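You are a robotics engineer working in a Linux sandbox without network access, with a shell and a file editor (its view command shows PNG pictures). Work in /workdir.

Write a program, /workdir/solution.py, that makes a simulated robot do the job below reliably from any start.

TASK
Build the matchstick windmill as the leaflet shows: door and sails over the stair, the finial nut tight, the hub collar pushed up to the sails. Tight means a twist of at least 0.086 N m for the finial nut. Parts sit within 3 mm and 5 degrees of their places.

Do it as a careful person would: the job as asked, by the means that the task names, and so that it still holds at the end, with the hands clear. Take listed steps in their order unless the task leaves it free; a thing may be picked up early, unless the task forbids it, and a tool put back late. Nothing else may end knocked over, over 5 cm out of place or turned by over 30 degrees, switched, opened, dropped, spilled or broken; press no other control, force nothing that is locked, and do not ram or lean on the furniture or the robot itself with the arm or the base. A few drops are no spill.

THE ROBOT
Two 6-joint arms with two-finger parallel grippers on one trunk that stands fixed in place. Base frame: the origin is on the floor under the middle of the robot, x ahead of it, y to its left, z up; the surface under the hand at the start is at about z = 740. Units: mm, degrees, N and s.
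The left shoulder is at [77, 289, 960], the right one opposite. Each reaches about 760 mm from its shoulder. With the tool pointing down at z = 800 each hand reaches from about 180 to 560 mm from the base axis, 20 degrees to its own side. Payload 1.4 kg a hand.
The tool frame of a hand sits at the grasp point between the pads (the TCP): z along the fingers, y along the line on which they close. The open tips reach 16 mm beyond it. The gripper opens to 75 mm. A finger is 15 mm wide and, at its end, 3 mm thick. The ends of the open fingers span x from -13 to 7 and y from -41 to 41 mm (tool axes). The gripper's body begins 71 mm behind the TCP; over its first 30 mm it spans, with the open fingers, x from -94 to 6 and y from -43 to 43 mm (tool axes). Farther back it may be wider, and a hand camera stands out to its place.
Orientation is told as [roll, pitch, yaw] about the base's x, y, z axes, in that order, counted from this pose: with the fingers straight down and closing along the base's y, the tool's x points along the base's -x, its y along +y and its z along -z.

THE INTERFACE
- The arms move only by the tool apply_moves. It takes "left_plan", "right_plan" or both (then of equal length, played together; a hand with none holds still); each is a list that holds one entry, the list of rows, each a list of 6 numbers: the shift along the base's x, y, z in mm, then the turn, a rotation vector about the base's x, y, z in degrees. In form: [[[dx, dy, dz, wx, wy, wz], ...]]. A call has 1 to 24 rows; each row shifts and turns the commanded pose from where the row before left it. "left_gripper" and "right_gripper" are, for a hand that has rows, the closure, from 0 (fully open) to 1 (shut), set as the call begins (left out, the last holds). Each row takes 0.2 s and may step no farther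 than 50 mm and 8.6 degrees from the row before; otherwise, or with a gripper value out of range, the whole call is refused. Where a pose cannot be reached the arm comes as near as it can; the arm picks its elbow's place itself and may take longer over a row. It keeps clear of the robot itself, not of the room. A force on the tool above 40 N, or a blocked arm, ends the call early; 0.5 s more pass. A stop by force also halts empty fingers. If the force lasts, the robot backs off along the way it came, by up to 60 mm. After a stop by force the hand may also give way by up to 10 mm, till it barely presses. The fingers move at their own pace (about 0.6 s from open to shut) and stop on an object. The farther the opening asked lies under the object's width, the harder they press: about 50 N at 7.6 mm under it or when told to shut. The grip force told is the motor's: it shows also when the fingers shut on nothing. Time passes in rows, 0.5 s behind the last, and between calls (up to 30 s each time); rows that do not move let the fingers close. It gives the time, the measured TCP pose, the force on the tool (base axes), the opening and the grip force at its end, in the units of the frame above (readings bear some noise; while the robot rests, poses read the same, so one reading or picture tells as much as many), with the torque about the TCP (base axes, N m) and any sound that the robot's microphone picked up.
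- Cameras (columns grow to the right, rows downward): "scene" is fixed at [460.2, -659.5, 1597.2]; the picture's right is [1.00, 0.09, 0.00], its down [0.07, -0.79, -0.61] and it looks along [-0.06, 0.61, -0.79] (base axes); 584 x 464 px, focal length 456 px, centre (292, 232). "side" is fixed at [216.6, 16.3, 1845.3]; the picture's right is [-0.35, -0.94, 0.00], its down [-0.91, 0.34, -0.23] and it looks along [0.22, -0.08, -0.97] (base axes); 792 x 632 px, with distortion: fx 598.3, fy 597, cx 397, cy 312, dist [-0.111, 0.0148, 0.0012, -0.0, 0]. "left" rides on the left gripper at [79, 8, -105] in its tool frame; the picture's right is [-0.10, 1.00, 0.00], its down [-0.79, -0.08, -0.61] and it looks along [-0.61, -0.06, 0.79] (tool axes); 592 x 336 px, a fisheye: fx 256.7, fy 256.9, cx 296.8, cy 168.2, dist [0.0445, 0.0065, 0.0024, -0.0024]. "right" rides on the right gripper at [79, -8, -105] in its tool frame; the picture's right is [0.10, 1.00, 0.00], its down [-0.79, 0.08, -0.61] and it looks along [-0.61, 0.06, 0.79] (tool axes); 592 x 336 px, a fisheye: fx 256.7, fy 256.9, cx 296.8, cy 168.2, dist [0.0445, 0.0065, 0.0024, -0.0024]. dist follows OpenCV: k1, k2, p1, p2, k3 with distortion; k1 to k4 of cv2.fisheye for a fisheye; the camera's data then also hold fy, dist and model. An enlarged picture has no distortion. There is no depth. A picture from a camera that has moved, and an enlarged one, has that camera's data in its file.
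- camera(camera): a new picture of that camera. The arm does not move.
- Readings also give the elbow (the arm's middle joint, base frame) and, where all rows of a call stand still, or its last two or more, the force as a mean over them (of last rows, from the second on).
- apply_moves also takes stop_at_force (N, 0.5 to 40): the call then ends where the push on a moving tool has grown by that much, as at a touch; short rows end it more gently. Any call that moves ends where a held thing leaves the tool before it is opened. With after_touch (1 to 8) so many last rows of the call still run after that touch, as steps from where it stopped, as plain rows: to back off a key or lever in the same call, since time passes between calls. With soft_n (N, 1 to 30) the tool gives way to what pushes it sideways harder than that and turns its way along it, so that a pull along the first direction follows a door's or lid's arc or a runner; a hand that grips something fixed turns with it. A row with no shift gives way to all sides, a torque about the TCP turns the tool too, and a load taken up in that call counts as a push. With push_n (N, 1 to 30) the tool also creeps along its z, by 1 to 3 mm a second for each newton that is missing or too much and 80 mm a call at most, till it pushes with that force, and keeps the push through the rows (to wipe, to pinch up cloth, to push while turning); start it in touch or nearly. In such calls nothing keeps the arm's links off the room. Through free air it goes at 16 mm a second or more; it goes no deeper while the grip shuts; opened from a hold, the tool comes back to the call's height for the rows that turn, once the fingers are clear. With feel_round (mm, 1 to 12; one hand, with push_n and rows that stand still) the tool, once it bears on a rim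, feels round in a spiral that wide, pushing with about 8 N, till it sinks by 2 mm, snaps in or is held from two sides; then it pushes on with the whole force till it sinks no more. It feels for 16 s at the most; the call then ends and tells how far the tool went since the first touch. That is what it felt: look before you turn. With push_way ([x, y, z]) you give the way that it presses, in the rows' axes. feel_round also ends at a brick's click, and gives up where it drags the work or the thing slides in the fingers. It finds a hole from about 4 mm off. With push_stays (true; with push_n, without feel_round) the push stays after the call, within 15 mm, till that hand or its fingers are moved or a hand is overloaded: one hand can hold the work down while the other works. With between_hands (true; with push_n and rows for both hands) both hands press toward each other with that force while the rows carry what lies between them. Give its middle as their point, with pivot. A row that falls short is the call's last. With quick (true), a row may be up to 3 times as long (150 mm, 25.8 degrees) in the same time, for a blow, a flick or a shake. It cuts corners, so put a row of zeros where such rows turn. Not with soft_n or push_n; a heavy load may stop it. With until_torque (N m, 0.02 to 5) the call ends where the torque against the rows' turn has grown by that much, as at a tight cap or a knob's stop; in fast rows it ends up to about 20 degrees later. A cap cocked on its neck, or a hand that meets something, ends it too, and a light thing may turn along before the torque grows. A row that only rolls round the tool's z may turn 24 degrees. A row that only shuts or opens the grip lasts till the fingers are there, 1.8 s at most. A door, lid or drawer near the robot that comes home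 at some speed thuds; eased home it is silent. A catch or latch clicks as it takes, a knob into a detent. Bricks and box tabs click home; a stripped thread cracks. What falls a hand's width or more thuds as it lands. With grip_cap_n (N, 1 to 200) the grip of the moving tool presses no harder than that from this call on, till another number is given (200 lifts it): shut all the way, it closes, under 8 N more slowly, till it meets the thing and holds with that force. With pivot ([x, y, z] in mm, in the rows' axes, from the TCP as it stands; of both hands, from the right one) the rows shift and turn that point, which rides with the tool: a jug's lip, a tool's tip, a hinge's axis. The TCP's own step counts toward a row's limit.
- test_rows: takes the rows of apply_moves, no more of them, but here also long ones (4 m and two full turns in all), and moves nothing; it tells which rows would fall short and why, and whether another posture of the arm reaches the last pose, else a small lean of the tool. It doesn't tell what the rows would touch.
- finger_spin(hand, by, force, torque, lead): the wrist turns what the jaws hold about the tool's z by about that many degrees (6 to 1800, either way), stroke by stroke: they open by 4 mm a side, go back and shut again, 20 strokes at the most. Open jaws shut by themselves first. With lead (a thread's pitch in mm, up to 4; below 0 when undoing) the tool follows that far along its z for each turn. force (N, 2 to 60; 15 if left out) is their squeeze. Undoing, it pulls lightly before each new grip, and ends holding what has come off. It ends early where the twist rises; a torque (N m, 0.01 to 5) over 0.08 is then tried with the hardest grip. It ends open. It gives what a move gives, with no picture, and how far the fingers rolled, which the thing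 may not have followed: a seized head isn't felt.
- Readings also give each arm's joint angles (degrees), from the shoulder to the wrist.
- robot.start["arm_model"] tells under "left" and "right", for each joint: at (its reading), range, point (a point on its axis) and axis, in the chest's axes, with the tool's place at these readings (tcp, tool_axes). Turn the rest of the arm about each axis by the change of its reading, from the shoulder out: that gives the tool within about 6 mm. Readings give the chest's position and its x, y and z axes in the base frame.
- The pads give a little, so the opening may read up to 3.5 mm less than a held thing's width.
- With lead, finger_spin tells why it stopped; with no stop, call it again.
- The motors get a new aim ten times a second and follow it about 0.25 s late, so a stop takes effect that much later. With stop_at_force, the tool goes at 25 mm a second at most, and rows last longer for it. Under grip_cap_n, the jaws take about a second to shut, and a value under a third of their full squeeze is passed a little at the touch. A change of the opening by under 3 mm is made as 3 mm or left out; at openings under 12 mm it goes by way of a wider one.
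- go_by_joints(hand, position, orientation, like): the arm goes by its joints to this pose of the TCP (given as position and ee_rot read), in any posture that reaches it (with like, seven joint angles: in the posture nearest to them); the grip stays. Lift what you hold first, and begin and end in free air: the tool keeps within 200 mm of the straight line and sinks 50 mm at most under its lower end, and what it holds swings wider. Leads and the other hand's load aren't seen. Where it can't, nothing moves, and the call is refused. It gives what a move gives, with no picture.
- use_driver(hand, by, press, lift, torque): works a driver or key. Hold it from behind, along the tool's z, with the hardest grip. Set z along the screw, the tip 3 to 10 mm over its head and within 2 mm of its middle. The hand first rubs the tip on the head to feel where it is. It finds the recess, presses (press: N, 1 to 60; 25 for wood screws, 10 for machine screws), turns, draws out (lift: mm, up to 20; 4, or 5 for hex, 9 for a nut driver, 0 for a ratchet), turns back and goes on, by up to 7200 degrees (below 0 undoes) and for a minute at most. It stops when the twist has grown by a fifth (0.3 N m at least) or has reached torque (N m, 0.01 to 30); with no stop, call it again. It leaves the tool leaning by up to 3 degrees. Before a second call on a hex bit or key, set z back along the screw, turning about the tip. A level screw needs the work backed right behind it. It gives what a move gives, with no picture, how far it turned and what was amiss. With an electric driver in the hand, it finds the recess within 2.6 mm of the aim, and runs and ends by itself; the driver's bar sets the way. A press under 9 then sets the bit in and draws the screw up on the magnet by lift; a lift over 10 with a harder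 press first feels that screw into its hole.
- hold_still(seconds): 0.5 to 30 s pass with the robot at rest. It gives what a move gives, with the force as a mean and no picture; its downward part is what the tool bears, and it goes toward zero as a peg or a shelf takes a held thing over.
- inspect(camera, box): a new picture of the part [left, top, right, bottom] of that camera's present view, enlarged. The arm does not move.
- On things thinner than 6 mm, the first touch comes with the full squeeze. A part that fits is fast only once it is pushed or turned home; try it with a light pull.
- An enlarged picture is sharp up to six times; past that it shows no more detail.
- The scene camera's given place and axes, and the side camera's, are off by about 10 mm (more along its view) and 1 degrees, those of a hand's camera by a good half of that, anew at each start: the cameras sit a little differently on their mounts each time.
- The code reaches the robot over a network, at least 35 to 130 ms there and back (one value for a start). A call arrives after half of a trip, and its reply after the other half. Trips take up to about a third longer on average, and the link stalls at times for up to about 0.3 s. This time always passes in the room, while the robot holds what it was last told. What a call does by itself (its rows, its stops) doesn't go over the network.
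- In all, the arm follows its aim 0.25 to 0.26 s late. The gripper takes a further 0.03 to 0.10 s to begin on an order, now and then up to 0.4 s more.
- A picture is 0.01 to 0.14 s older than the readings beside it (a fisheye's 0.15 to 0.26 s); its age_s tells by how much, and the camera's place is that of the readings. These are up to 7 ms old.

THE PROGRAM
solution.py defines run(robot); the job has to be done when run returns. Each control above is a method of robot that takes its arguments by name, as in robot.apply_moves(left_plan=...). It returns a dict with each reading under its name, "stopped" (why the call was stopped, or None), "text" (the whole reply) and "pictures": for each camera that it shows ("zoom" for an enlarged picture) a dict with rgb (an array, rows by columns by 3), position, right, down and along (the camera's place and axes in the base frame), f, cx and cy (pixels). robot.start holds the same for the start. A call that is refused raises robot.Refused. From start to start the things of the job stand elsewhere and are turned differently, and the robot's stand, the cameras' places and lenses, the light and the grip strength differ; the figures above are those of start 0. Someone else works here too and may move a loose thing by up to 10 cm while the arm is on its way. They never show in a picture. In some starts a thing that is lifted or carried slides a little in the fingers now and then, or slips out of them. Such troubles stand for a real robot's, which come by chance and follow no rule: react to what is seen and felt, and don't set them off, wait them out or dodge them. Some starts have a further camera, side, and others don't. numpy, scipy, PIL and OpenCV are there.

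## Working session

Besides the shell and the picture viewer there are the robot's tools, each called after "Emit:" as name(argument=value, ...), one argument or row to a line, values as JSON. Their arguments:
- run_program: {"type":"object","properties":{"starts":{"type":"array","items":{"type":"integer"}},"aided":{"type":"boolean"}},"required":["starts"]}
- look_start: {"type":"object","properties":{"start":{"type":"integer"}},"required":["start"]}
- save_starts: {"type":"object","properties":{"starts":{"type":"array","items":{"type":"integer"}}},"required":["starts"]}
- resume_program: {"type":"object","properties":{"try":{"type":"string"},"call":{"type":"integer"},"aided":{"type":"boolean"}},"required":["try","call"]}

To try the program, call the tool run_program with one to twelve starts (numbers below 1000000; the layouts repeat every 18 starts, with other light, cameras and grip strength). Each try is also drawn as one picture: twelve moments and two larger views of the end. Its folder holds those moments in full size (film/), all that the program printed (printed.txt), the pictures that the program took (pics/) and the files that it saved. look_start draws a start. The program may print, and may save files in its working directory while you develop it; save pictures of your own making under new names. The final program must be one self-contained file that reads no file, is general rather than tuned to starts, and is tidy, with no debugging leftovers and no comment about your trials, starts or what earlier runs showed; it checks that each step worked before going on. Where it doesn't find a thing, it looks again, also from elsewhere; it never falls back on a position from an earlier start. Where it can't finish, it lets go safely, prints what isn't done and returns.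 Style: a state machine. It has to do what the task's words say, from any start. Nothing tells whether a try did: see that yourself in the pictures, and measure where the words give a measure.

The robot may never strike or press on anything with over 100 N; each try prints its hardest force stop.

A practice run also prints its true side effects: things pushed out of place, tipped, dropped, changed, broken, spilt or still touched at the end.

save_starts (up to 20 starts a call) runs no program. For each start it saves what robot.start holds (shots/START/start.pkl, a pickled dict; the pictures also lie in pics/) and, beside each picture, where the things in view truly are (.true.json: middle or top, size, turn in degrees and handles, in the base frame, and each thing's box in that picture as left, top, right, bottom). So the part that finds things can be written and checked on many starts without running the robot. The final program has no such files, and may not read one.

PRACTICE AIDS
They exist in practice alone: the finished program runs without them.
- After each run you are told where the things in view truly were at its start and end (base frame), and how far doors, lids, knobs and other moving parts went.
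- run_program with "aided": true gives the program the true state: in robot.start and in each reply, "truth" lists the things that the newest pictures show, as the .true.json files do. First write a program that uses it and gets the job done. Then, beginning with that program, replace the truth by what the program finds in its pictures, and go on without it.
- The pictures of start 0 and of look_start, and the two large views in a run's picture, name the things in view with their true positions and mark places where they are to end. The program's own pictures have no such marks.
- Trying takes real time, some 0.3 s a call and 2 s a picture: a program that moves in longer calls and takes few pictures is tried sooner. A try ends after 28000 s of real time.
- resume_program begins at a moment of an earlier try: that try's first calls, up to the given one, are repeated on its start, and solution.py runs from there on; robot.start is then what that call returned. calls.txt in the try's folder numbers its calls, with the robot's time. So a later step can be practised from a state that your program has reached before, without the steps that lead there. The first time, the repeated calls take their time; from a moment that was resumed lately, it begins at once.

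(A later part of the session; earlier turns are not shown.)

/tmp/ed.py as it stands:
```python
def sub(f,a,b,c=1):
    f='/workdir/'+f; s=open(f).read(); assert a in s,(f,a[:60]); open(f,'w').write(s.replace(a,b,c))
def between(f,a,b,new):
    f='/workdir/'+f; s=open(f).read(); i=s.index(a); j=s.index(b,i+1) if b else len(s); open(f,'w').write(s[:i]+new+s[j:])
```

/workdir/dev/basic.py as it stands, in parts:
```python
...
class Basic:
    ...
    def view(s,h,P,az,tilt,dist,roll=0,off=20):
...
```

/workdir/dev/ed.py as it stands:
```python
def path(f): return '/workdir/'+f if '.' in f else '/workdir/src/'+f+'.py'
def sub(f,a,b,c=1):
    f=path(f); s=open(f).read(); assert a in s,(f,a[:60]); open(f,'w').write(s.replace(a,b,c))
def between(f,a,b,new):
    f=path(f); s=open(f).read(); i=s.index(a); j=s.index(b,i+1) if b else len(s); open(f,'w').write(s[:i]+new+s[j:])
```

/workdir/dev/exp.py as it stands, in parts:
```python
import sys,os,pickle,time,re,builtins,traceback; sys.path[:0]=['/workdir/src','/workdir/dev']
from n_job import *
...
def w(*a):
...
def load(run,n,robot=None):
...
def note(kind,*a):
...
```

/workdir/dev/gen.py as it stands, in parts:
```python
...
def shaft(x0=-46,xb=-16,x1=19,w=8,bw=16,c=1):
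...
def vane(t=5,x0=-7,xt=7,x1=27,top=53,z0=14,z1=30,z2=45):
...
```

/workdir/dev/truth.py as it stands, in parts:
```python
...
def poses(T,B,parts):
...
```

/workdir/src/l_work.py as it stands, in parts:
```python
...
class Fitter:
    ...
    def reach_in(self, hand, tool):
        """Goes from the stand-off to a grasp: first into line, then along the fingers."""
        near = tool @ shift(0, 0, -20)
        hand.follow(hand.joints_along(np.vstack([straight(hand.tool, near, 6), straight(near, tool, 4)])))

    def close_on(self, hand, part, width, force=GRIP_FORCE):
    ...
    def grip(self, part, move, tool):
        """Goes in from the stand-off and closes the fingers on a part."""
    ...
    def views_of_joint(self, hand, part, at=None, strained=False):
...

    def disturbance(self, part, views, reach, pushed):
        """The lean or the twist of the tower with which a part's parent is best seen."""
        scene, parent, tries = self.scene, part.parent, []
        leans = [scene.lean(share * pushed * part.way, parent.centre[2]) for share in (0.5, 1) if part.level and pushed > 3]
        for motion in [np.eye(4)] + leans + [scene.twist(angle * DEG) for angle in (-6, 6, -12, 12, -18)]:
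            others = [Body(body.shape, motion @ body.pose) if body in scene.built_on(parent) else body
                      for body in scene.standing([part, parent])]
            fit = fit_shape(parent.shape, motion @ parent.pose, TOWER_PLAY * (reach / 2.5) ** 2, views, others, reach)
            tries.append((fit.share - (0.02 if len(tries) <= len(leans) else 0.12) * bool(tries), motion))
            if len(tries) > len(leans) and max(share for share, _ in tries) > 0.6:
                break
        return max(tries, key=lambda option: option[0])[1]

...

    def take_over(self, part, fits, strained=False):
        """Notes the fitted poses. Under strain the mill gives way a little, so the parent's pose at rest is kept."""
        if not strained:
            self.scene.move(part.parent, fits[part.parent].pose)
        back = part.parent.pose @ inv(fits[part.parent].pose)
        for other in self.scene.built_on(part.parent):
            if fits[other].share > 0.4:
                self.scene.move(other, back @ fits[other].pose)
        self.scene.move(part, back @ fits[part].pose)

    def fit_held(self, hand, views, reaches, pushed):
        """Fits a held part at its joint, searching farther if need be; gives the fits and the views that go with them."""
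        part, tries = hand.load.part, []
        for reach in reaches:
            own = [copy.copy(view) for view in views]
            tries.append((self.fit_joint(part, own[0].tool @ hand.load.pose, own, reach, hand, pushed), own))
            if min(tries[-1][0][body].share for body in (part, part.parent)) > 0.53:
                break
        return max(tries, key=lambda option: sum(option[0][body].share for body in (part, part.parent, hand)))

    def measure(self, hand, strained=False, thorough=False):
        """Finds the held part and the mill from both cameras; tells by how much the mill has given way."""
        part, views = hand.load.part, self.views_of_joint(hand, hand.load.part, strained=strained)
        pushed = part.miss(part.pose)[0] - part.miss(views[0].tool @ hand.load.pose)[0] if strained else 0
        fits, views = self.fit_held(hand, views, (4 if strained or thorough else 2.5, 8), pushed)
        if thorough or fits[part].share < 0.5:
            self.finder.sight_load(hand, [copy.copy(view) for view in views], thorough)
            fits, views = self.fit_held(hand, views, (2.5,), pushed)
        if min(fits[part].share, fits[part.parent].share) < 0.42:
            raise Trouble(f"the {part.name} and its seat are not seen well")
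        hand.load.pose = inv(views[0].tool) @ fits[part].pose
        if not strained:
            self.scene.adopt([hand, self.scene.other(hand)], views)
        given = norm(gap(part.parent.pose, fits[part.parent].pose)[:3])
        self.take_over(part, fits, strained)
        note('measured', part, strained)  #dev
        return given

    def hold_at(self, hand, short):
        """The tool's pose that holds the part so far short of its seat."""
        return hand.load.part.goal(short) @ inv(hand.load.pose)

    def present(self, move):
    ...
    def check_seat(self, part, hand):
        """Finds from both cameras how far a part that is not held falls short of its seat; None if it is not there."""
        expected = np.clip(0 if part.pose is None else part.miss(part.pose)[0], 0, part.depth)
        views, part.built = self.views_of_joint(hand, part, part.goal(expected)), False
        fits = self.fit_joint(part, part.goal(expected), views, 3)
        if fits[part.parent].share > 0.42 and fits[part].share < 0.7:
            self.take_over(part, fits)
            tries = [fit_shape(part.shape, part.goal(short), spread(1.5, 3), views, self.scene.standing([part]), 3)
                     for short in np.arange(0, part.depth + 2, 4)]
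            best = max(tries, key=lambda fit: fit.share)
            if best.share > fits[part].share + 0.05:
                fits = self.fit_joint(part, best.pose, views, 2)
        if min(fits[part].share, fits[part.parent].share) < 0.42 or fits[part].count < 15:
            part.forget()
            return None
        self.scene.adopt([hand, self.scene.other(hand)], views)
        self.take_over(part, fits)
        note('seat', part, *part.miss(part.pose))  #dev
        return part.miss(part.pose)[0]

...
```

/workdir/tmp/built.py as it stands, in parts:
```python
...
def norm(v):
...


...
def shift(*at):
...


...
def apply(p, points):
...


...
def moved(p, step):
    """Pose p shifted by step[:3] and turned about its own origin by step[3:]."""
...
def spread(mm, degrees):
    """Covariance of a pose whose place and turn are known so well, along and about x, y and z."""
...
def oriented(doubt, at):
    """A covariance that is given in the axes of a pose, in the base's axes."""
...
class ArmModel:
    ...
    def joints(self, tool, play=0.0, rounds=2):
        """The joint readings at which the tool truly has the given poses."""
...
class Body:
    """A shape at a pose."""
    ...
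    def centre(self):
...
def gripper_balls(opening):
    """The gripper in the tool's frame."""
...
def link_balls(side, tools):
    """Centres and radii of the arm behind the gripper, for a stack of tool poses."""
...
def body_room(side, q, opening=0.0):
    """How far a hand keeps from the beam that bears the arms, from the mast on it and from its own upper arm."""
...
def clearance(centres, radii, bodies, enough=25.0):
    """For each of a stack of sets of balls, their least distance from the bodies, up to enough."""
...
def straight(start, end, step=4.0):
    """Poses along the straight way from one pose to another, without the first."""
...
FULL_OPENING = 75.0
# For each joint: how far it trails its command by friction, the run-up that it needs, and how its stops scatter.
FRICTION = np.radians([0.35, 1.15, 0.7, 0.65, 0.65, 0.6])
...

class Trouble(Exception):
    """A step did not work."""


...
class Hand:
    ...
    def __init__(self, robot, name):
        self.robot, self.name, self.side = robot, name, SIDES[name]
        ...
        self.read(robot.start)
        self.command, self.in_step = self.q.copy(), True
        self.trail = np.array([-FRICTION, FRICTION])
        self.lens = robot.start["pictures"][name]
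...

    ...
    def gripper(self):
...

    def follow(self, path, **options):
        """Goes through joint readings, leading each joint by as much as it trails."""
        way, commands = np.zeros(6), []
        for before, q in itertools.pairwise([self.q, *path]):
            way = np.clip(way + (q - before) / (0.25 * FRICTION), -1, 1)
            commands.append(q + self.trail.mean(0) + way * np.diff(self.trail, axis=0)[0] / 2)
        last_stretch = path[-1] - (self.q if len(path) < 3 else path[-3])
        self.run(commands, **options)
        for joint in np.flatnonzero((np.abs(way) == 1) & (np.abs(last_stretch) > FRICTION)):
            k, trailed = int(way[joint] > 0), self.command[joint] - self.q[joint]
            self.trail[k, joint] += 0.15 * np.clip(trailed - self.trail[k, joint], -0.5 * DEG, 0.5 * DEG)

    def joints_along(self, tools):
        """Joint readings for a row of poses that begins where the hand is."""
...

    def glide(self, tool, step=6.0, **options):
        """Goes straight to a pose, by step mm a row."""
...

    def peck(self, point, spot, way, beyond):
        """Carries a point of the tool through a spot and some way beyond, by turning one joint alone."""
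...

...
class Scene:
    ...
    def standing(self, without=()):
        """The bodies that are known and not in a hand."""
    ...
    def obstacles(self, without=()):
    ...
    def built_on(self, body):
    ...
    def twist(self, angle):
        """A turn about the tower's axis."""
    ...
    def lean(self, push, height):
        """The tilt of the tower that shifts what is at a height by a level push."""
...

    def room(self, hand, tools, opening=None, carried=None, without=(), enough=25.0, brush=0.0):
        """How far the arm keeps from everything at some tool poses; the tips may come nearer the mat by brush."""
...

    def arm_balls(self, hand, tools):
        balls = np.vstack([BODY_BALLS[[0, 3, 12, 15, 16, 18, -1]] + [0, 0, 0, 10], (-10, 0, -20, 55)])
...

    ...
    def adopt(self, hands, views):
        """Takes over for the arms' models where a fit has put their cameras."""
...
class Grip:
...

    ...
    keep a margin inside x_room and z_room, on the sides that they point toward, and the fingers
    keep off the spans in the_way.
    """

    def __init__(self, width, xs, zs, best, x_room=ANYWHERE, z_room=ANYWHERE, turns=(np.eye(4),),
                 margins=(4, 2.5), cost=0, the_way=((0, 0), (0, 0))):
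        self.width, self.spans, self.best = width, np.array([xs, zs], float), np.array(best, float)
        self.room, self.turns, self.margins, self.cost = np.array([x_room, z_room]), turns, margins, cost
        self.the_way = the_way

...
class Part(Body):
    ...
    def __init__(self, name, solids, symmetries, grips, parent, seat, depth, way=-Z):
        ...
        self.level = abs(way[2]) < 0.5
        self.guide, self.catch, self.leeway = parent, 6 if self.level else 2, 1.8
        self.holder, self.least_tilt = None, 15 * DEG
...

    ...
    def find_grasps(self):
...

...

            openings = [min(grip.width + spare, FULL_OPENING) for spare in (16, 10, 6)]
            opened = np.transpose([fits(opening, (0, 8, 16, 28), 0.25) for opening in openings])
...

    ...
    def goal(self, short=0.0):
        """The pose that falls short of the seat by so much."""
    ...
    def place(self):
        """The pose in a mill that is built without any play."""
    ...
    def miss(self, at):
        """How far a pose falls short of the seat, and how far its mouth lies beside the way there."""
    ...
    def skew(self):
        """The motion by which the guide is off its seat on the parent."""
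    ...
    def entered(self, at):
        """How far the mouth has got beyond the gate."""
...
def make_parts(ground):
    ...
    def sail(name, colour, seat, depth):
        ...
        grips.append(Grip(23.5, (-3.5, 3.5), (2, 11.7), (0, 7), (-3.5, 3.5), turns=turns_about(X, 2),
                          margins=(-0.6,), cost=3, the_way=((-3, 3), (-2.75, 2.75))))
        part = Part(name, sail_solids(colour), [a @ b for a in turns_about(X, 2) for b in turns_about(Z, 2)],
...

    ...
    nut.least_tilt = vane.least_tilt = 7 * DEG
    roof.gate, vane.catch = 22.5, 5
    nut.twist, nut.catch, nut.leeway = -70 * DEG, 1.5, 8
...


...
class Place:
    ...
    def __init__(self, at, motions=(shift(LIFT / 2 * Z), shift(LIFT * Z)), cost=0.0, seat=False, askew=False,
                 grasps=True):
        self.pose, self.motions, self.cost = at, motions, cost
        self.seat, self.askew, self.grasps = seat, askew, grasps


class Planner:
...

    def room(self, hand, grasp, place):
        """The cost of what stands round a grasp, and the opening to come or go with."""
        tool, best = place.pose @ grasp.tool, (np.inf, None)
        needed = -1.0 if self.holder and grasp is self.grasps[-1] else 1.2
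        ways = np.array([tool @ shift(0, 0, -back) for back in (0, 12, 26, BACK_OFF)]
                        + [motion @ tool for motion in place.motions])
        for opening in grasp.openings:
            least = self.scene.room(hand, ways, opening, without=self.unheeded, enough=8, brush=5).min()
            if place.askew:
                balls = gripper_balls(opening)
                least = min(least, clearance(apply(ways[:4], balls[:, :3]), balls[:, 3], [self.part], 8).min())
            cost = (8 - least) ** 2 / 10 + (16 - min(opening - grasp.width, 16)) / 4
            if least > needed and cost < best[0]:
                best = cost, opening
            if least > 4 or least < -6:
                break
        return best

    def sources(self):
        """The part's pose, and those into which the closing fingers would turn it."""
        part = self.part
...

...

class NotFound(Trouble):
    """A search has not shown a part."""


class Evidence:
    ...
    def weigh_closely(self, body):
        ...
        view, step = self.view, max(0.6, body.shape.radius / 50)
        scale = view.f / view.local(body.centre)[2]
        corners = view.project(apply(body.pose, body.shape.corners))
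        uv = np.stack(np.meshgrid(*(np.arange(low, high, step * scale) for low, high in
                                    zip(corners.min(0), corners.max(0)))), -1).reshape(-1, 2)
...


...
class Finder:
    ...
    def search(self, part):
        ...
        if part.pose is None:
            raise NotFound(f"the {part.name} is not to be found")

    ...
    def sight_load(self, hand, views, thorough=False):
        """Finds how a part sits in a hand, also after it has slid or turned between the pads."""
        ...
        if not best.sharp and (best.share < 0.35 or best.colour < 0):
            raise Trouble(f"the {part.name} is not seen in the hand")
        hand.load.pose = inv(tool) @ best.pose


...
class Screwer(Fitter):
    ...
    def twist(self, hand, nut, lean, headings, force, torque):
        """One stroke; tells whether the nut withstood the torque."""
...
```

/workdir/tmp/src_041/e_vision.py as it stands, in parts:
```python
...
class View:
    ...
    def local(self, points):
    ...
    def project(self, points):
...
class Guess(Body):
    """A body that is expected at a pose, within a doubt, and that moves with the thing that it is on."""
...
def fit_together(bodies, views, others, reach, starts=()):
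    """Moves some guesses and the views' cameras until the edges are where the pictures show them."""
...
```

```bash
cd /workdir
cat > tmp/e1.py <<'E'
import sys; sys.path.insert(0,'/workdir/dev')
from ed import *
between('g_hand','# For each joint: how far it trails','class Trouble','''# For each joint: its dead band by friction, the run-up that it needs, and how its stops scatter.
FRICTION = np.radians([0.35, 1.15, 0.7, 0.65, 0.65, 0.6])
RUN_UP = np.radians([0.6, 1.0, 1.0, 1.2, 0.9, 1.0])
SCATTER = np.radians([0.12, 0.35, 0.35, 0.17, 0.1, 0.2])
# How far it trails its command when it creeps down or up, and what share of a row's step comes on top.
TRAIL = np.radians([[-0.37, -0.62, -0.88, -0.68, -0.62, -0.48], [0.33, 0.72, 0.68, 0.48, 0.55, 0.48]])
DRAG = np.array([0.05, 0.45, 0.1, 0.4, 0.35, 0.35])


''')
sub('g_hand','self.trail = np.array([-FRICTION, FRICTION])','self.trail = TRAIL.copy()')
between('g_hand','    def follow(self','    def joints_along','''    def follow(self, path, **options):
        """Goes through joint readings, leading each joint by as much as it trails."""
        way, run, commands = np.zeros(6), np.zeros(6), []
        for step, q in zip(np.diff([self.q, *path], axis=0), path):
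            way, run = np.clip(way + step / (0.25 * FRICTION), -1, 1), np.where(run * step < 0, 0, run) + step
            drag = DRAG * np.clip(step, -DEG, DEG)
            commands.append(q + self.trail.mean(0) + way * np.diff(self.trail, axis=0)[0] / 2 + drag)
        self.run(commands, **options)
        for joint in np.flatnonzero((np.abs(run) > 2 * FRICTION) & (np.abs(step) < DEG)):
            k, trailed = int(run[joint] > 0), (self.command - self.q - drag)[joint]
            self.trail[k, joint] += 0.08 * np.clip(trailed - self.trail[k, joint], -0.4 * DEG, 0.4 * DEG)

''')
between('g_hand','    def glide(self','    def peck(','''    def glide(self, tool, step=6.0, creep=4.0):
        """Goes straight to a pose, by step mm a row and, over the last creep mm, by one."""
        way = gap(self.tool, tool)
        near = moved(self.tool, way * max(1 - creep / (norm(way[:3]) + 1e-6), 0))
        self.follow(self.joints_along(np.vstack([straight(self.tool, near, step), straight(near, tool, 1.1)])))

''')
sub('l_work','''        hand.follow(hand.joints_along(np.vstack([straight(hand.tool, near, 6), straight(near, tool, 4)])))
''','''        nearer = tool @ shift(0, 0, -4)
        hand.follow(hand.joints_along(np.vstack([straight(hand.tool, near, 6), straight(near, nearer, 4),
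                                                 straight(nearer, tool, 1.1)])))
''')
# planner: closed fingers
between('j_plan','    def room(self, hand, grasp, place):','    def sources(self):','''    def room(self, hand, grasp, place):
        """The cost of what stands round a grasp, and the opening to come or go with."""
        tool, best = place.pose @ grasp.tool, (np.inf, None)
        needed = -1.0 if self.holder and grasp is self.grasps[-1] else 1.2
        options = dict(without=self.unheeded, enough=8, brush=5, flare=0.06 * place.seat)
        ways = np.array([tool @ shift(0, 0, -back) for back in (0, 12, 26, BACK_OFF)])
        shut = self.scene.room(hand, np.array([tool, *(place.motions @ tool)]), grasp.width, **options).min()
        for opening in grasp.openings if shut > needed else ():
            least = min(shut, self.scene.room(hand, ways, opening, **options).min())
            if place.askew:
                balls = gripper_balls(opening)
                least = min(least, clearance(apply(ways, balls[:, :3]), balls[:, 3], [self.part], 8).min())
            cost = (8 - least) ** 2 / 10 + (16 - min(opening - grasp.width, 16)) / 4
            if least > needed and cost < best[0]:
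                best = cost, opening
            if least > min(4, shut - 0.1) or least < -6:
                break
        return best

''')
sub('j_plan','self.pose, self.motions, self.cost = at, motions, cost','self.pose, self.motions, self.cost = at, np.array(motions), cost')
between('h_scene','    def room(self, hand, tools','    def arm_balls','''    def room(self, hand, tools, opening=None, carried=None, without=(), enough=25.0, brush=0.0, flare=0.0):
        """How far the arm keeps from everything at some tool poses.

        The tips may come nearer the mat by brush; the fingers count as thicker by flare for each mm behind their tips.
        """
        opening = hand.opening if opening is None else opening
        balls = gripper_balls(opening)
        balls[:, 3] += flare * np.clip(8 - balls[:, 2], 0, 70)
        if carried is not None:
            balls = np.vstack([balls, carried])
        centres, radii = link_balls(hand.side, tools)
        centres = np.concatenate([centres, apply(tools, balls[:, :3])], 1)
        tips = np.r_[0 * radii, (balls[:, 2] > 5) * brush]
        radii = np.r_[radii, balls[:, 3]]
        return np.min([clearance(centres, radii, self.obstacles(without) + self.keep_out, enough),
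                       clearance(centres, radii - tips, [self.board], enough),
                       body_room(hand.side, hand.model.joints(tools, rounds=0), opening)], 0)

''')
sub('i_parts','''    keep off the spans in the_way.
''','''    keep off the spans in the_way. They may open wider than the faces by any of spares.
''')
sub('i_parts','''the_way=((0, 0), (0, 0))):''','''the_way=((0, 0), (0, 0)), spares=(16, 10, 6)):''')
sub('i_parts','''        self.the_way = the_way''','''        self.the_way, self.spares = the_way, spares''')
sub('i_parts','''for spare in (16, 10, 6)]''','''for spare in grip.spares]''')
sub('i_parts','''cost=3, the_way=((-3, 3), (-2.75, 2.75))))''','''cost=8, the_way=((-3, 3), (-2.75, 2.75)), spares=(6,)))''')
sub('i_parts','''parent, 6 if self.level else 2, 1.8''','''parent, 3.5 if self.level else 2, 1.8''')
sub('i_parts','''roof.gate, vane.catch = 22.5, 5''','''roof.gate, vane.catch, shaft.catch = 22.5, 5, 10''')
sub('k_find','''        corners = view.project(apply(body.pose, body.shape.corners))
''','''        corners = np.clip(view.project(apply(body.pose, body.shape.corners)), 0, view.size)
''')
sub('k_find','''        scale = view.f / view.local(body.centre)[2]
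''','''        scale = view.f / max(view.local(body.centre)[2], 30)
''')
between('l_work','    def disturbance(self','    def take_over(','''    def disturbances(self, part, pushed):
        """The ways in which the tower may have given way, likeliest first, each with a handicap."""
        scene, height = self.scene, part.parent.centre[2]
        yield np.eye(4), 0
        for share in (0.5, 1) if part.level and pushed > 2 else ():
            yield scene.lean(share * pushed * part.way, height), 0.01
        for angle in (-6, 6, -12, 12, -18) if part.parent is not scene.ground else ():
            yield scene.twist(angle * DEG), 0.1

    def guess_joint(self, part, at, motion, view, reach, hand):
        """Guesses, by body, at a part, its parent, what else is on that, and the hand that holds it."""
        parent = part.parent
        play = (GROUND_PLAY if parent is self.scene.ground else TOWER_PLAY) * (reach / 2.5) ** 2
        guesses = {parent: Guess(parent.shape, motion @ parent.pose, play)}
        for other in self.scene.built_on(parent):
            guesses[other] = Guess(other.shape, motion @ other.pose, SEAT_PLAY[other.level], guesses[parent])
        if hand:
            guesses[hand] = Guess(hand.gripper().shape, view.tool, spread(0.25, 0.1), view)
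            guesses[part] = Guess(part.shape, at, oriented(GRIP_PLAY, view.tool), guesses[hand])
        else:
            guesses[part] = Guess(part.shape, motion @ at, spread(1.5, 3), guesses[parent])
        return guesses

    def share_of_mill(self, part, fits):
        """How well a part's parent, and what is on that, are seen."""
        own = [fits[body] for body in [part.parent, *self.scene.built_on(part.parent)]]
        return np.average([fit.share for fit in own], weights=[fit.expected + 1e-6 for fit in own])

    def fit_joint(self, part, at, views, reach, hand=None, pushed=0.0):
        """Fits a part together with the mill, however that has given way, and moves the views to match."""
        scene, tries = self.scene, []
        for motion, handicap in self.disturbances(part, pushed):
            if tries and max(tries)[0] > (0.55 if handicap > 0.05 else 0.8):
                break
            own = [copy.copy(view) for view in views]
            guesses = self.guess_joint(part, at, motion, own[0], reach, hand)
            below = [Body(body.shape, motion @ body.pose) if body in scene.parts and body.built else body
                     for body in scene.standing(guesses)]
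            fits = dict(zip(guesses, fit_together(list(guesses.values()), own, below, reach)))
            tries.append((self.share_of_mill(part, fits) - handicap, len(tries), fits, own))
        *_, fits, own = max(tries)
        views[:] = own
        note('joint', part, at, fits, views)  #dev
        return fits

''')
between('l_work','    def fit_held(self','    def hold_at(','''    def fit_held(self, hand, views, reaches, pushed):
        """Fits a held part at its joint, searching farther if need be; gives the fits and the views that go with them."""
        part, tries = hand.load.part, []
        for reach in reaches:
            own = list(views)
            fits = self.fit_joint(part, own[0].tool @ hand.load.pose, own, reach, hand, pushed)
            shares = fits[part].share, self.share_of_mill(part, fits), fits[hand].share
            tries.append((sum(shares), reach, fits, own))
            if min(shares[:2]) > 0.53:
                break
        return max(tries)[2:]

    def measure(self, hand, strained=False, thorough=False):
        """Finds the held part and the mill from both cameras; tells by how much the mill has given way."""
        part, views = hand.load.part, self.views_of_joint(hand, hand.load.part, strained=strained)
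        pushed = part.miss(part.pose)[0] - part.miss(views[0].tool @ hand.load.pose)[0] if strained else 0
        fits, views = self.fit_held(hand, views, (4 if strained or thorough else 2.5, 8), pushed)
        if thorough or fits[part].share < (0.3 if strained and part.level else 0.5):
            self.finder.sight_load(hand, [copy.copy(view) for view in views], thorough)
            fits, views = self.fit_held(hand, views, (2.5,), pushed)
        if fits[part].share < (0.3 if strained else 0.42) or self.share_of_mill(part, fits) < 0.42:
            raise Unseen(f"the {part.name} and its seat are not seen well")
        if fits[part].share > 0.5 or not strained:
            hand.load.pose = inv(views[0].tool) @ fits[part].pose
        if not strained:
            self.scene.adopt([hand, self.scene.other(hand)], views)
        given = norm(gap(part.parent.pose, fits[part.parent].pose)[:3])
        self.take_over(part, fits, strained)
        note('measured', part, strained)  #dev
        return given

''')
sub('k_find','''class NotFound(Trouble):
    """A search has not shown a part."""
''','''class Unseen(Trouble):
    """The pictures do not show a part well enough."""
''')
sub('k_find','raise NotFound(','raise Unseen(')
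sub('k_find','''raise Trouble(f"the {part.name} is not seen in the hand")''','''raise Unseen(f"the {part.name} is not seen in the hand")''')
sub('l_work','''        if fits[part.parent].share > 0.42 and fits[part].share < 0.7:''','''        if self.share_of_mill(part, fits) > 0.42 and fits[part].share < 0.7:''')
sub('l_work','''        if min(fits[part].share, fits[part.parent].share) < 0.42 or fits[part].count < 15:''','''        if min(fits[part].share, self.share_of_mill(part, fits)) < 0.42 or fits[part].count < 15:''')
E
python3 tmp/e1.py; grep -n "def fit_together" -A48 src/e_vision.py | cut -c1-150; grep -n "def __init__" -A14 src/e_vision.py | sed -n 1,22p
```

```text
325:def fit_together(bodies, views, others, reach, starts=()):
326-    """Moves some guesses and the views' cameras until the edges are where the pictures show them."""
327-    things, shapes = bodies + views, [body.shape for body in bodies]
328-    expected, stiffness = [thing.pose for thing in things], joint_stiffness(things)
329-    screens = [list(others) + [screen for screen in view.screens if screen.shape not in shapes] for view in views]
330-    for body, start in zip(bodies, starts):
331-        body.pose = start
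332-    for reach in narrowing_reaches(reach):
333-        rows = []
334-        for (b, body), (v, view) in itertools.product(enumerate(bodies), enumerate(views)):
335-            rest = [other for other in bodies if other is not body] + screens[v]
336-            own, *measured = edge_rows(view, [body], rest, reach, body.pose[:3, 3])
337-            slopes = np.zeros((len(own), len(things), 6))
338-            slopes[:, b], slopes[:, len(bodies) + v] = own, -own @ carrying(body.pose[:3, 3] - view.pose[:3, 3])
339-            rows.append((slopes.reshape(len(own), 6 * len(things)), *measured))
340-        pull = stiffness @ np.concatenate([gap(thing.pose, at) for thing, at in zip(things, expected)])
341-        step, told, agreeing = robust_step(rows, reach, stiffness, pull)
342-        for thing, own in zip(things, step.reshape(-1, 6)):
343-            thing.pose = moved(thing.pose, own)
344-    doubt = np.linalg.inv(told + stiffness)
345-    counts = np.cumsum([len(row[0]) for row in rows])[len(views) - 1::len(views)]
346-    return [Fit(body.pose, doubt[6 * b:6 * b + 6, 6 * b:6 * b + 6], own)
347-            for b, (body, own) in enumerate(zip(bodies, np.split(agreeing, counts)))]
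348-
349-
350-def fit_shape(shape, expected, doubt, views, others, reach, start=None):
351-    """Fits one shape and leaves the cameras as they are."""
352-    views = [copy.copy(view) for view in views]
353-    return fit_together([Guess(shape, expected, doubt)], views, others, reach, [] if start is None else [start])[0]
354-
355-
356-def fit_camera(view, doubt, board, anchors, others, reach):
357-    """Moves a view's camera to where some known bodies and the mat, if one is given, are seen in their places."""
358-    expected, stiffness, grid = view.pose, np.linalg.inv(doubt), None
359-    others = list(others) + view.screens
360-    for reach in narrowing_reaches(reach):
361-        if board and reach < 3 and grid is None:
362-            grid = Grid(view, board, anchors + others)
363-            if len(grid.points) > 30:
364-                view.pose = moved(view.pose, -grid.lock(view, doubt))
365-        if grid is None:
366-            rows = [edge_rows(view, [board] * bool(board) + anchors, others, reach, view.pose[:3, 3])]
367-        else:
368-            rows = [edge_rows(view, anchors, [board] + others, reach, view.pose[:3, 3]),
369-                    grid.rows(view, reach)]
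370-        step, told, agreeing = robust_step(rows, reach, stiffness, stiffness @ gap(expected, view.pose))
371-        view.pose, doubt = moved(view.pose, -step), np.linalg.inv(told / 10 + stiffness)
372-    return Fit(view.pose, np.linalg.inv(told + stiffness / 25), agreeing)
66:    def __init__(self, picture, tool, mount, target, gain, screens):
67-        self.pose, self.mount, self.target, self.screens = tool @ mount, mount, target, screens
68-        self.f = picture["f"]
69-        self.middle = np.array([picture["cx"], picture["cy"]]) - 0.5
70-        glare = np.clip((picture["rgb"] - np.float32(235)) / 15, 0, 1)
71-        gain = np.maximum(np.float32(gain), glare + np.float32(gain) * (1 - glare))
72-        self.rgb = np.clip(picture["rgb"] * gain + 0.5, 0, 255).astype(np.uint8)
73-        self.size = np.array(self.rgb.shape[1::-1])
74-        self.closed, self.lines, self.doubt, self.on = {}, None, spread(0.01, 0.003), None
75-
76-    @property
77-    def tool(self):
78-        return self.pose @ inv(self.mount)
79-
80-    def local(self, points):
--
136:    def __init__(self, view, bodies, others=()):
137-        eye = view.pose[:3, 3]
138-        points, steps, index = [], [], []
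139-        for body in bodies:
140-            shape = body.shape
141-            facing = shape.normals @ apply(inv(body.pose), eye) + shape.offsets > 0
```

```bash
cd /workdir && cat > dev/x42.py <<'E'
from exp import *
def accuracy(hand,base,rng):
    for creep in (4,0.01,4,0.01):
        E=[]
        for k in range(10):
            T=shift(rng.uniform(-1,1,3)*[6,3,4])@base; hand.glide(T,3,creep); E.append(apply(hand.tool,(0,0,10))-apply(T,(0,0,10)))
        E=np.array(E); w('ACC',creep,'mean',E.mean(0),'rms',np.sqrt((E**2).mean(0)))
def trial(job,hand,kind):
    W=job.worker; p=hand.load.part; S=job.scene
    yaw=lambda: S.twist(-gap(p.parent.place(),p.parent.pose)[5])
    hand.glide(p.skew()@W.hold_at(hand,p.depth+5),3); W.measure(hand)
    at=lambda beyond,up: shift(up*Z)@p.skew()@W.hold_at(hand,p.gate-beyond)
    if kind=='peck':
        gate,way=p.skew()@p.goal(p.gate-0.3),(p.skew()@p.parent.pose)[:3,:3]@p.way
        hand.peck(apply(hand.load.pose,p.mouth),apply(gate,p.mouth)+Z,way,4.5); hand.glide(at(4,-0.5),2)
    elif kind=='high':
        hand.glide(at(-4,3),2); hand.glide(at(4,3),2); hand.glide(at(4,-1),2)
    else: hand.glide(at(5,1),2)
    r=apply(hand.tool@hand.load.pose,p.mouth)-apply(p.skew()@p.goal(p.gate),p.mouth)
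    given=W.measure(hand,strained=True); e=p.entered(p.pose); out='TRIAL %s read %s entered %.1f given %.1f'%(kind,r,e,given)
    if e<2:
        hand.glide(at(4,-2.5),2); given=W.measure(hand,strained=True); e=p.entered(p.pose); out+=' | down %.1f %.1f'%(e,given)
    if e>1.2:
        for k in range(3):
            short=p.miss(p.pose)[0]
            if short<1: break
            hand.glide(yaw()@shift((1.2+0.3*given)*Z)@W.hold_at(hand,max(short-7,-0.5)),3); given=W.measure(hand,strained=True); out+=' | push %.1f %.1f'%(p.miss(p.pose)[0],given)
    w(out)
def go(robot,run,n,kinds,acc=True):
    job,_=load(run,n,robot); hand=next(h for h in job.scene.hands if h.load); rng=np.random.default_rng(1)
    for h in job.scene.hands: h.trail=TRAIL.copy()
    if acc: accuracy(hand,job.worker.hold_at(hand,hand.load.part.depth+16),rng)
    for kind in kinds:
        try: trial(job,hand,kind)
        except Trouble as t: w('TRIAL',kind,'!!',t)
E
cat > solution.py <<'E'
import sys; sys.path.insert(0,'/workdir/dev')
from x42 import *
def run(robot): go(robot,'041_start45',654,['peck','high','plain']*6)
E
```

```text
(no output)
```

Emit:
resume_program(
  try="041_start45",
  call=654,
)

```text
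start 45: the program ran to its end; ended at 1671 s after 301 calls; force stops 0; side effects: mill shaft is still touched; picture: runs/042_start45/film.png
truly, at the start (base frame, mm): door tier middle [572.0, 264.0, 772.0], turned -95.0 degrees; wide tier middle [349.0, 492.0, 772.0], turned 97.0 degrees; mill gallery middle [572.0, 448.0, 766.0], turned -14.0 degrees; medium tier middle [442.0, 549.0, 772.0], turned -89.0 degrees; narrow tier middle [368.0, 343.0, 772.0], turned 170.0 degrees; door stair middle [494.0, 430.0, 758.0], turned 172.0 degrees; mill head middle [613.0, -209.0, 781.0], turned -179.0 degrees; mill roof middle [467.0, -81.0, 763.0], turned 69.0 degrees; tail vane middle [543.0, -235.0, 778.0], turned -90.0 degrees; wind shaft middle [401.0, -10.0, 760.0], turned -90.0 degrees; sail arm middle [398.0, 19.0, 764.0], turned 176.0 degrees; sail arm middle [374.0, -145.0, 818.0], turned -174.0 degrees; hub collar middle [374.0, -240.0, 763.0], turned -90.0 degrees; finial nut middle [595.0, 95.0, 761.0], turned -141.0 degrees; rubbing cork middle [319.0, -432.0, 771.0], turned -90.0 degrees; burnisher middle [389.0, -432.0, 779.0], turned -90.0 degrees
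truly, at the end (base frame, mm): door tier middle [499.0, 130.0, 785.0], turned -90.0 degrees; wide tier middle [500.0, 130.0, 815.0], turned 93.0 degrees; mill gallery middle [500.0, 129.0, 839.0], turned -85.0 degrees; medium tier middle [501.0, 129.0, 863.0], turned -174.0 degrees; narrow tier middle [502.0, 129.0, 893.0], turned -174.0 degrees; door stair middle [451.0, 130.0, 770.0], turned -90.0 degrees; mill head middle [511.0, 130.0, 931.0], turned -83.0 degrees; mill roof middle [504.0, 129.0, 939.0], turned 99.0 degrees; tail vane middle [546.0, 135.0, 940.0], turned -83.0 degrees; wind shaft middle [442.0, 119.0, 917.0], turned -87.0 degrees; sail arm middle [398.0, 19.0, 764.0], turned 176.0 degrees; sail arm middle [374.0, -145.0, 818.0], turned 178.0 degrees; hub collar middle [374.0, -240.0, 763.0], turned -90.0 degrees; finial nut middle [504.0, 129.0, 963.0], turned 106.0 degrees; mill ground middle [489.0, 130.0, 763.0], turned -90.0 degrees; windmill kit board middle [474.0, 130.0, 759.0], turned -90.0 degrees
```

```bash
cd /workdir && grep -E "ACC|TRIAL" runs/042*/log.txt | cut -c1-170
```

```text
664 ACC 4 mean [-0.4  0.5 -1.6] rms [1.  1.  2.2]
674 ACC 0.01 mean [-0.3  0.3 -0.9] rms [0.7 0.8 1.7]
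684 ACC 4 mean [-0.2  0.3 -1.4] rms [0.8 0.9 2.1]
694 ACC 0.01 mean [-0.1  0.1 -0.8] rms [0.9 0.6 2.1]
714 TRIAL peck read [ 3.4 -0.2 -0.1] entered 2.3 given 0.8 | push 12.8 1.1 | push 10.2 1.3 | push 8.6 5.3
734 TRIAL high read [2.8 0.6 0.2] entered 1.8 given 0.7 | down 3.1 1.0 | push 11.9 1.1 | push 8.0 1.0 | push 4.8 1.3
752 TRIAL plain read [3.8 0.7 1.6] entered 1.1 given 1.8 | down 3.6 0.6 | push 11.4 1.1 | push 9.9 4.7 | push 9.9 4.8
772 TRIAL peck read [3.1 0.2 0.1] entered 1.1 given 1.5 | down 1.4 2.4 | push 14.3 1.8 | push 13.4 4.1 | push 13.2 4.5
783 TRIAL high read [2.7 1.3 0.4] entered -0.1 given 3.0 | down -0.1 3.3
792 TRIAL plain read [ 5.5 -0.5  3.1] entered -0.1 given 4.7 | down -0.1 4.9
803 TRIAL peck read [3.3 1.  0.7] entered -0.0 given 2.9 | down 0.0 2.7
814 TRIAL high read [3.1 1.7 1.4] entered 0.1 given 3.0 | down 0.1 3.4
823 TRIAL plain read [4.8 0.7 4. ] entered 0.0 given 3.8 | down 0.1 2.3
838 TRIAL peck read [3.9 0.9 1.7] entered 0.0 given 3.1 | down -0.0 2.9
858 TRIAL high read [ 2.4  2.1 -0.4] entered 1.7 given 0.6 | down 3.3 1.3 | push 14.8 3.9 | push 14.2 5.4 | push 13.7 4.6
867 TRIAL plain read [3.8 0.8 3.5] entered 0.1 given 2.9 | down 0.1 2.7
891 TRIAL peck read [2.7 1.2 0.5] entered 1.4 given 0.9 | down 2.8 1.7 | push 14.8 3.4 | push 13.8 4.6 | push 13.6 4.6
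902 TRIAL high read [3.5 0.9 2.6] entered -0.2 given 3.8 | down -0.1 3.6
911 TRIAL plain read [ 4.  -0.2  3.1] entered -0.4 given 3.3 | down -0.3 3.6
935 TRIAL peck read [3.9 0.3 1. ] entered -0.2 given 3.2 | down -0.3 3.5
946 TRIAL high read [3.3 1.5 1.4] entered -0.2 given 2.9 | down -0.3 3.6
955 TRIAL plain read [4.1 0.9 3.3] entered -0.2 given 3.3 | down -0.3 3.2
```

```bash
cd /workdir
grep -E "rel|TRIAL|joint own" runs/042*/log.txt | awk '/joint own/{match($0,/par \[[^]]*\]/); p=substr($0,RSTART,RLENGTH); next} /rel/{print $0, p; next} {print $1,$2,$3}' | cut -c1-110 | head -78
```

```text
697   rel [-4.3 0.2 2.5|0.1 -0.4 0.2] par [0.2 0.5 0.5|0.0 0.2 0.0]
705   rel* [2.3 0.8 -0.4|-0.3 -0.0 -0.3] par [0.6 -0.5 -0.0|0.0 -0.1 0.4]
708   rel* [6.2 0.9 -0.2|-0.1 -0.6 0.7] par [1.0 -0.3 0.2|0.0 0.8 -0.5]
711   rel* [8.8 1.0 -0.2|-0.2 -1.4 0.6] par [1.2 -0.2 0.4|0.1 1.7 -0.5]
714   rel* [10.4 1.0 -0.1|-0.7 -3.4 0.8] par [5.1 -0.9 1.2|0.5 3.4 -0.6]
714 TRIAL peck
717   rel [-5.7 0.9 -2.5|-0.2 0.5 0.2] par [1.1 -0.3 -0.0|0.2 -0.2 0.0]
722   rel* [1.8 0.8 -0.3|0.2 -0.0 0.0] par [0.6 -0.1 -0.2|-0.2 0.2 0.0]
725   rel* [3.1 0.6 -0.8|-0.3 -0.3 -0.5] par [0.8 -0.6 -0.0|-0.0 0.1 0.5]
728   rel* [7.1 1.0 -0.3|0.3 -0.3 -0.4] par [0.9 -0.5 0.2|-0.2 0.6 0.5]
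731   rel* [11.0 0.9 -0.3|0.2 -0.8 -0.1] par [0.9 -0.1 0.4|-0.1 1.2 -0.0]
734   rel* [14.2 0.9 -0.4|-0.2 -1.1 -0.3] par [1.1 -0.3 0.5|0.1 1.5 0.5]
734 TRIAL high
737   rel [-6.2 2.4 -4.2|-0.1 0.5 -1.0] par [0.5 -0.5 0.1|0.1 0.1 1.2]
740   rel* [1.1 0.5 -0.1|0.3 -1.3 0.0] par [1.8 -0.1 0.2|-0.3 1.4 -0.2]
743   rel* [3.6 1.0 -0.9|-0.1 0.2 -0.3] par [0.3 -0.5 0.0|-0.2 -0.1 0.3]
746   rel* [7.6 1.4 -0.6|0.0 -1.3 -0.8] par [0.8 -0.5 0.5|0.0 1.5 -0.3]
749   rel* [9.1 1.2 -0.4|-1.4 -3.2 -1.0] par [4.5 -1.0 1.0|1.0 3.3 -0.1]
752   rel* [9.1 1.1 -0.4|-1.8 -3.3 -1.0] par [4.6 -0.7 1.1|1.4 3.5 -0.3]
752 TRIAL plain
755   rel [-3.3 1.3 -1.4|0.1 0.3 -1.5] par [-1.2 -0.6 -0.1|-0.1 -0.1 1.7]
760   rel* [1.1 0.7 -0.4|0.2 0.2 -1.0] par [1.4 -0.4 -0.1|-0.2 0.0 0.8]
763   rel* [1.4 1.4 -1.2|0.1 -0.4 -0.8] par [2.3 -0.6 0.2|-0.0 0.3 1.0]
766   rel* [4.7 1.6 -1.1|0.2 0.6 -2.7] par [1.7 -0.3 0.1|-0.0 0.1 -0.2]
769   rel* [5.6 1.6 -0.7|-0.6 -3.6 -3.2] par [3.9 -0.5 1.2|0.6 4.0 0.3]
772   rel* [5.8 1.3 -0.5|-0.5 -3.6 -2.2] par [4.3 -0.2 1.3|0.5 3.9 -0.8]
772 TRIAL peck
775   rel [-6.4 1.1 -3.0|0.3 0.3 -0.6] par [-0.0 -0.5 -0.0|-0.1 0.0 0.5]
780   rel* [-0.1 0.6 -0.3|0.3 -0.6 0.4] par [3.0 0.0 -0.0|-0.1 0.7 -0.3]
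783   rel* [-0.1 0.9 -1.1|0.3 -0.4 0.5] par [3.3 -0.2 0.4|-0.1 0.5 -0.4]
783 TRIAL high
786   rel [-4.4 -1.7 1.2|0.2 0.0 -0.2] par [1.9 -0.4 -0.1|-0.1 -0.2 0.4]
789   rel* [-0.1 -0.3 0.3|-0.1 -2.2 0.2] par [4.7 0.1 0.8|0.1 2.2 -0.0]
792   rel* [-0.1 0.2 -2.9|-0.5 -1.8 0.0] par [4.8 -0.7 1.0|0.4 1.8 0.1]
792 TRIAL plain
795   rel [-5.3 0.1 -2.8|-0.0 0.5 0.2] par [-0.0 -1.2 0.6|-0.1 0.0 0.1]
800   rel* [-0.0 0.5 -1.1|0.1 -1.8 -0.0] par [2.9 0.4 0.2|0.0 1.9 0.2]
803   rel* [0.0 1.1 -2.1|0.0 -1.5 0.1] par [2.6 0.5 0.3|0.1 1.8 0.1]
803 TRIAL peck
806   rel [-4.2 -0.3 -1.7|0.3 0.3 -0.6] par [-0.1 0.0 -0.1|0.1 -0.1 0.5]
811   rel* [0.1 1.3 0.2|-0.0 -1.7 0.1] par [3.0 0.4 0.2|0.1 1.5 -0.1]
814   rel* [0.1 0.9 -1.7|0.0 -1.6 0.1] par [3.4 0.3 0.3|0.1 1.6 0.0]
814 TRIAL high
817   rel [-4.9 0.9 -2.0|0.2 0.4 0.3] par [0.1 -0.0 -0.1|0.0 -0.0 0.1]
820   rel* [0.0 0.4 1.8|0.1 -2.2 0.1] par [3.8 0.5 0.5|0.1 2.0 0.0]
823   rel* [0.1 1.2 -3.5|0.2 -0.7 0.3] par [2.3 0.2 0.3|0.0 1.0 -0.1]
823 TRIAL plain
826   rel [-4.6 0.4 -1.7|0.1 0.1 0.3] par [0.1 -0.0 0.0|0.0 0.0 -0.1]
835   rel* [0.0 0.8 -0.7|0.2 -1.4 0.3] par [3.0 0.5 0.2|-0.0 1.7 0.1]
838   rel* [-0.0 0.8 -2.0|0.3 -1.1 0.4] par [2.9 0.3 0.4|-0.0 1.5 0.0]
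838 TRIAL peck
841   rel [-2.9 -3.1 0.5|-0.8 -0.9 -2.2] par [0.0 0.1 -0.1|-0.1 -0.0 0.2]
846   rel* [1.7 1.9 -1.1|-0.1 0.1 -0.0] par [0.6 -0.2 -0.1|0.2 0.5 0.2]
849   rel* [3.3 2.0 -1.2|-0.8 -0.4 -0.3] par [1.1 -0.8 0.0|0.6 0.4 0.8]
852   rel* [4.2 2.3 -1.2|-0.2 -1.0 -2.7] par [3.9 -0.2 0.5|0.6 1.4 -1.8]
855   rel* [4.8 2.1 -0.8|-1.0 -4.8 -2.7] par [5.2 0.2 1.2|1.1 5.0 -1.9]
858   rel* [5.3 2.4 -1.0|-1.0 -3.7 -2.7] par [4.5 0.3 1.0|1.2 4.0 -2.0]
858 TRIAL high
861   rel [-5.2 -0.0 -1.9|0.4 0.4 0.2] par [-1.7 0.1 -0.1|-0.0 0.0 -0.3]
864   rel* [0.1 1.3 1.0|0.1 -1.9 0.4] par [2.8 0.6 0.5|-0.0 2.0 0.0]
867   rel* [0.1 1.6 -1.2|0.1 -0.5 0.2] par [2.6 0.6 0.1|0.1 0.8 0.2]
867 TRIAL plain
870   rel [-5.9 -3.1 -0.9|-0.0 0.4 -0.0] par [1.6 0.6 -0.1|0.1 -0.0 0.1]
879   rel* [1.4 2.8 -1.3|-0.2 -0.7 0.2] par [0.9 -0.3 0.2|0.2 1.2 0.2]
882   rel* [2.8 4.1 -2.2|-0.8 -0.3 -0.6] par [1.2 -1.5 0.3|0.7 0.4 1.1]
885   rel* [4.2 4.1 -2.0|-0.2 -0.8 -2.6] par [3.4 -0.6 0.6|0.5 1.2 -1.8]
888   rel* [5.2 3.8 -1.4|-1.5 -6.2 -2.3] par [4.1 -0.6 1.9|1.7 6.2 -1.7]
891   rel* [5.4 4.0 -1.5|-1.6 -5.6 -2.0] par [4.4 -0.5 1.8|1.9 6.1 -2.0]
891 TRIAL peck
894   rel [-4.3 1.9 -2.8|0.5 0.8 -1.7] par [-1.7 -0.6 0.2|-0.1 -0.1 1.7]
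899   rel* [-0.2 0.5 0.7|-0.4 -2.4 -0.3] par [3.6 1.2 0.4|0.3 2.2 0.5]
902   rel* [-0.1 0.5 -0.9|-0.4 -1.7 -0.3] par [3.4 1.2 0.2|0.3 1.6 0.5]
902 TRIAL high
905   rel [-5.1 -1.2 -2.1|0.1 0.0 -0.9] par [1.4 0.7 -0.1|0.2 0.1 0.6]
908   rel* [-0.4 0.3 0.7|0.3 -1.6 0.0] par [3.2 0.4 0.4|-0.1 1.7 -0.0]
911   rel* [-0.3 1.3 -3.8|-0.0 -1.3 0.6] par [3.6 -0.2 0.5|0.2 1.3 -0.3]
911 TRIAL plain
914   rel [-5.4 0.6 -1.5|0.4 0.3 0.3] par [0.2 -0.4 0.2|-0.1 0.0 -0.3]
```

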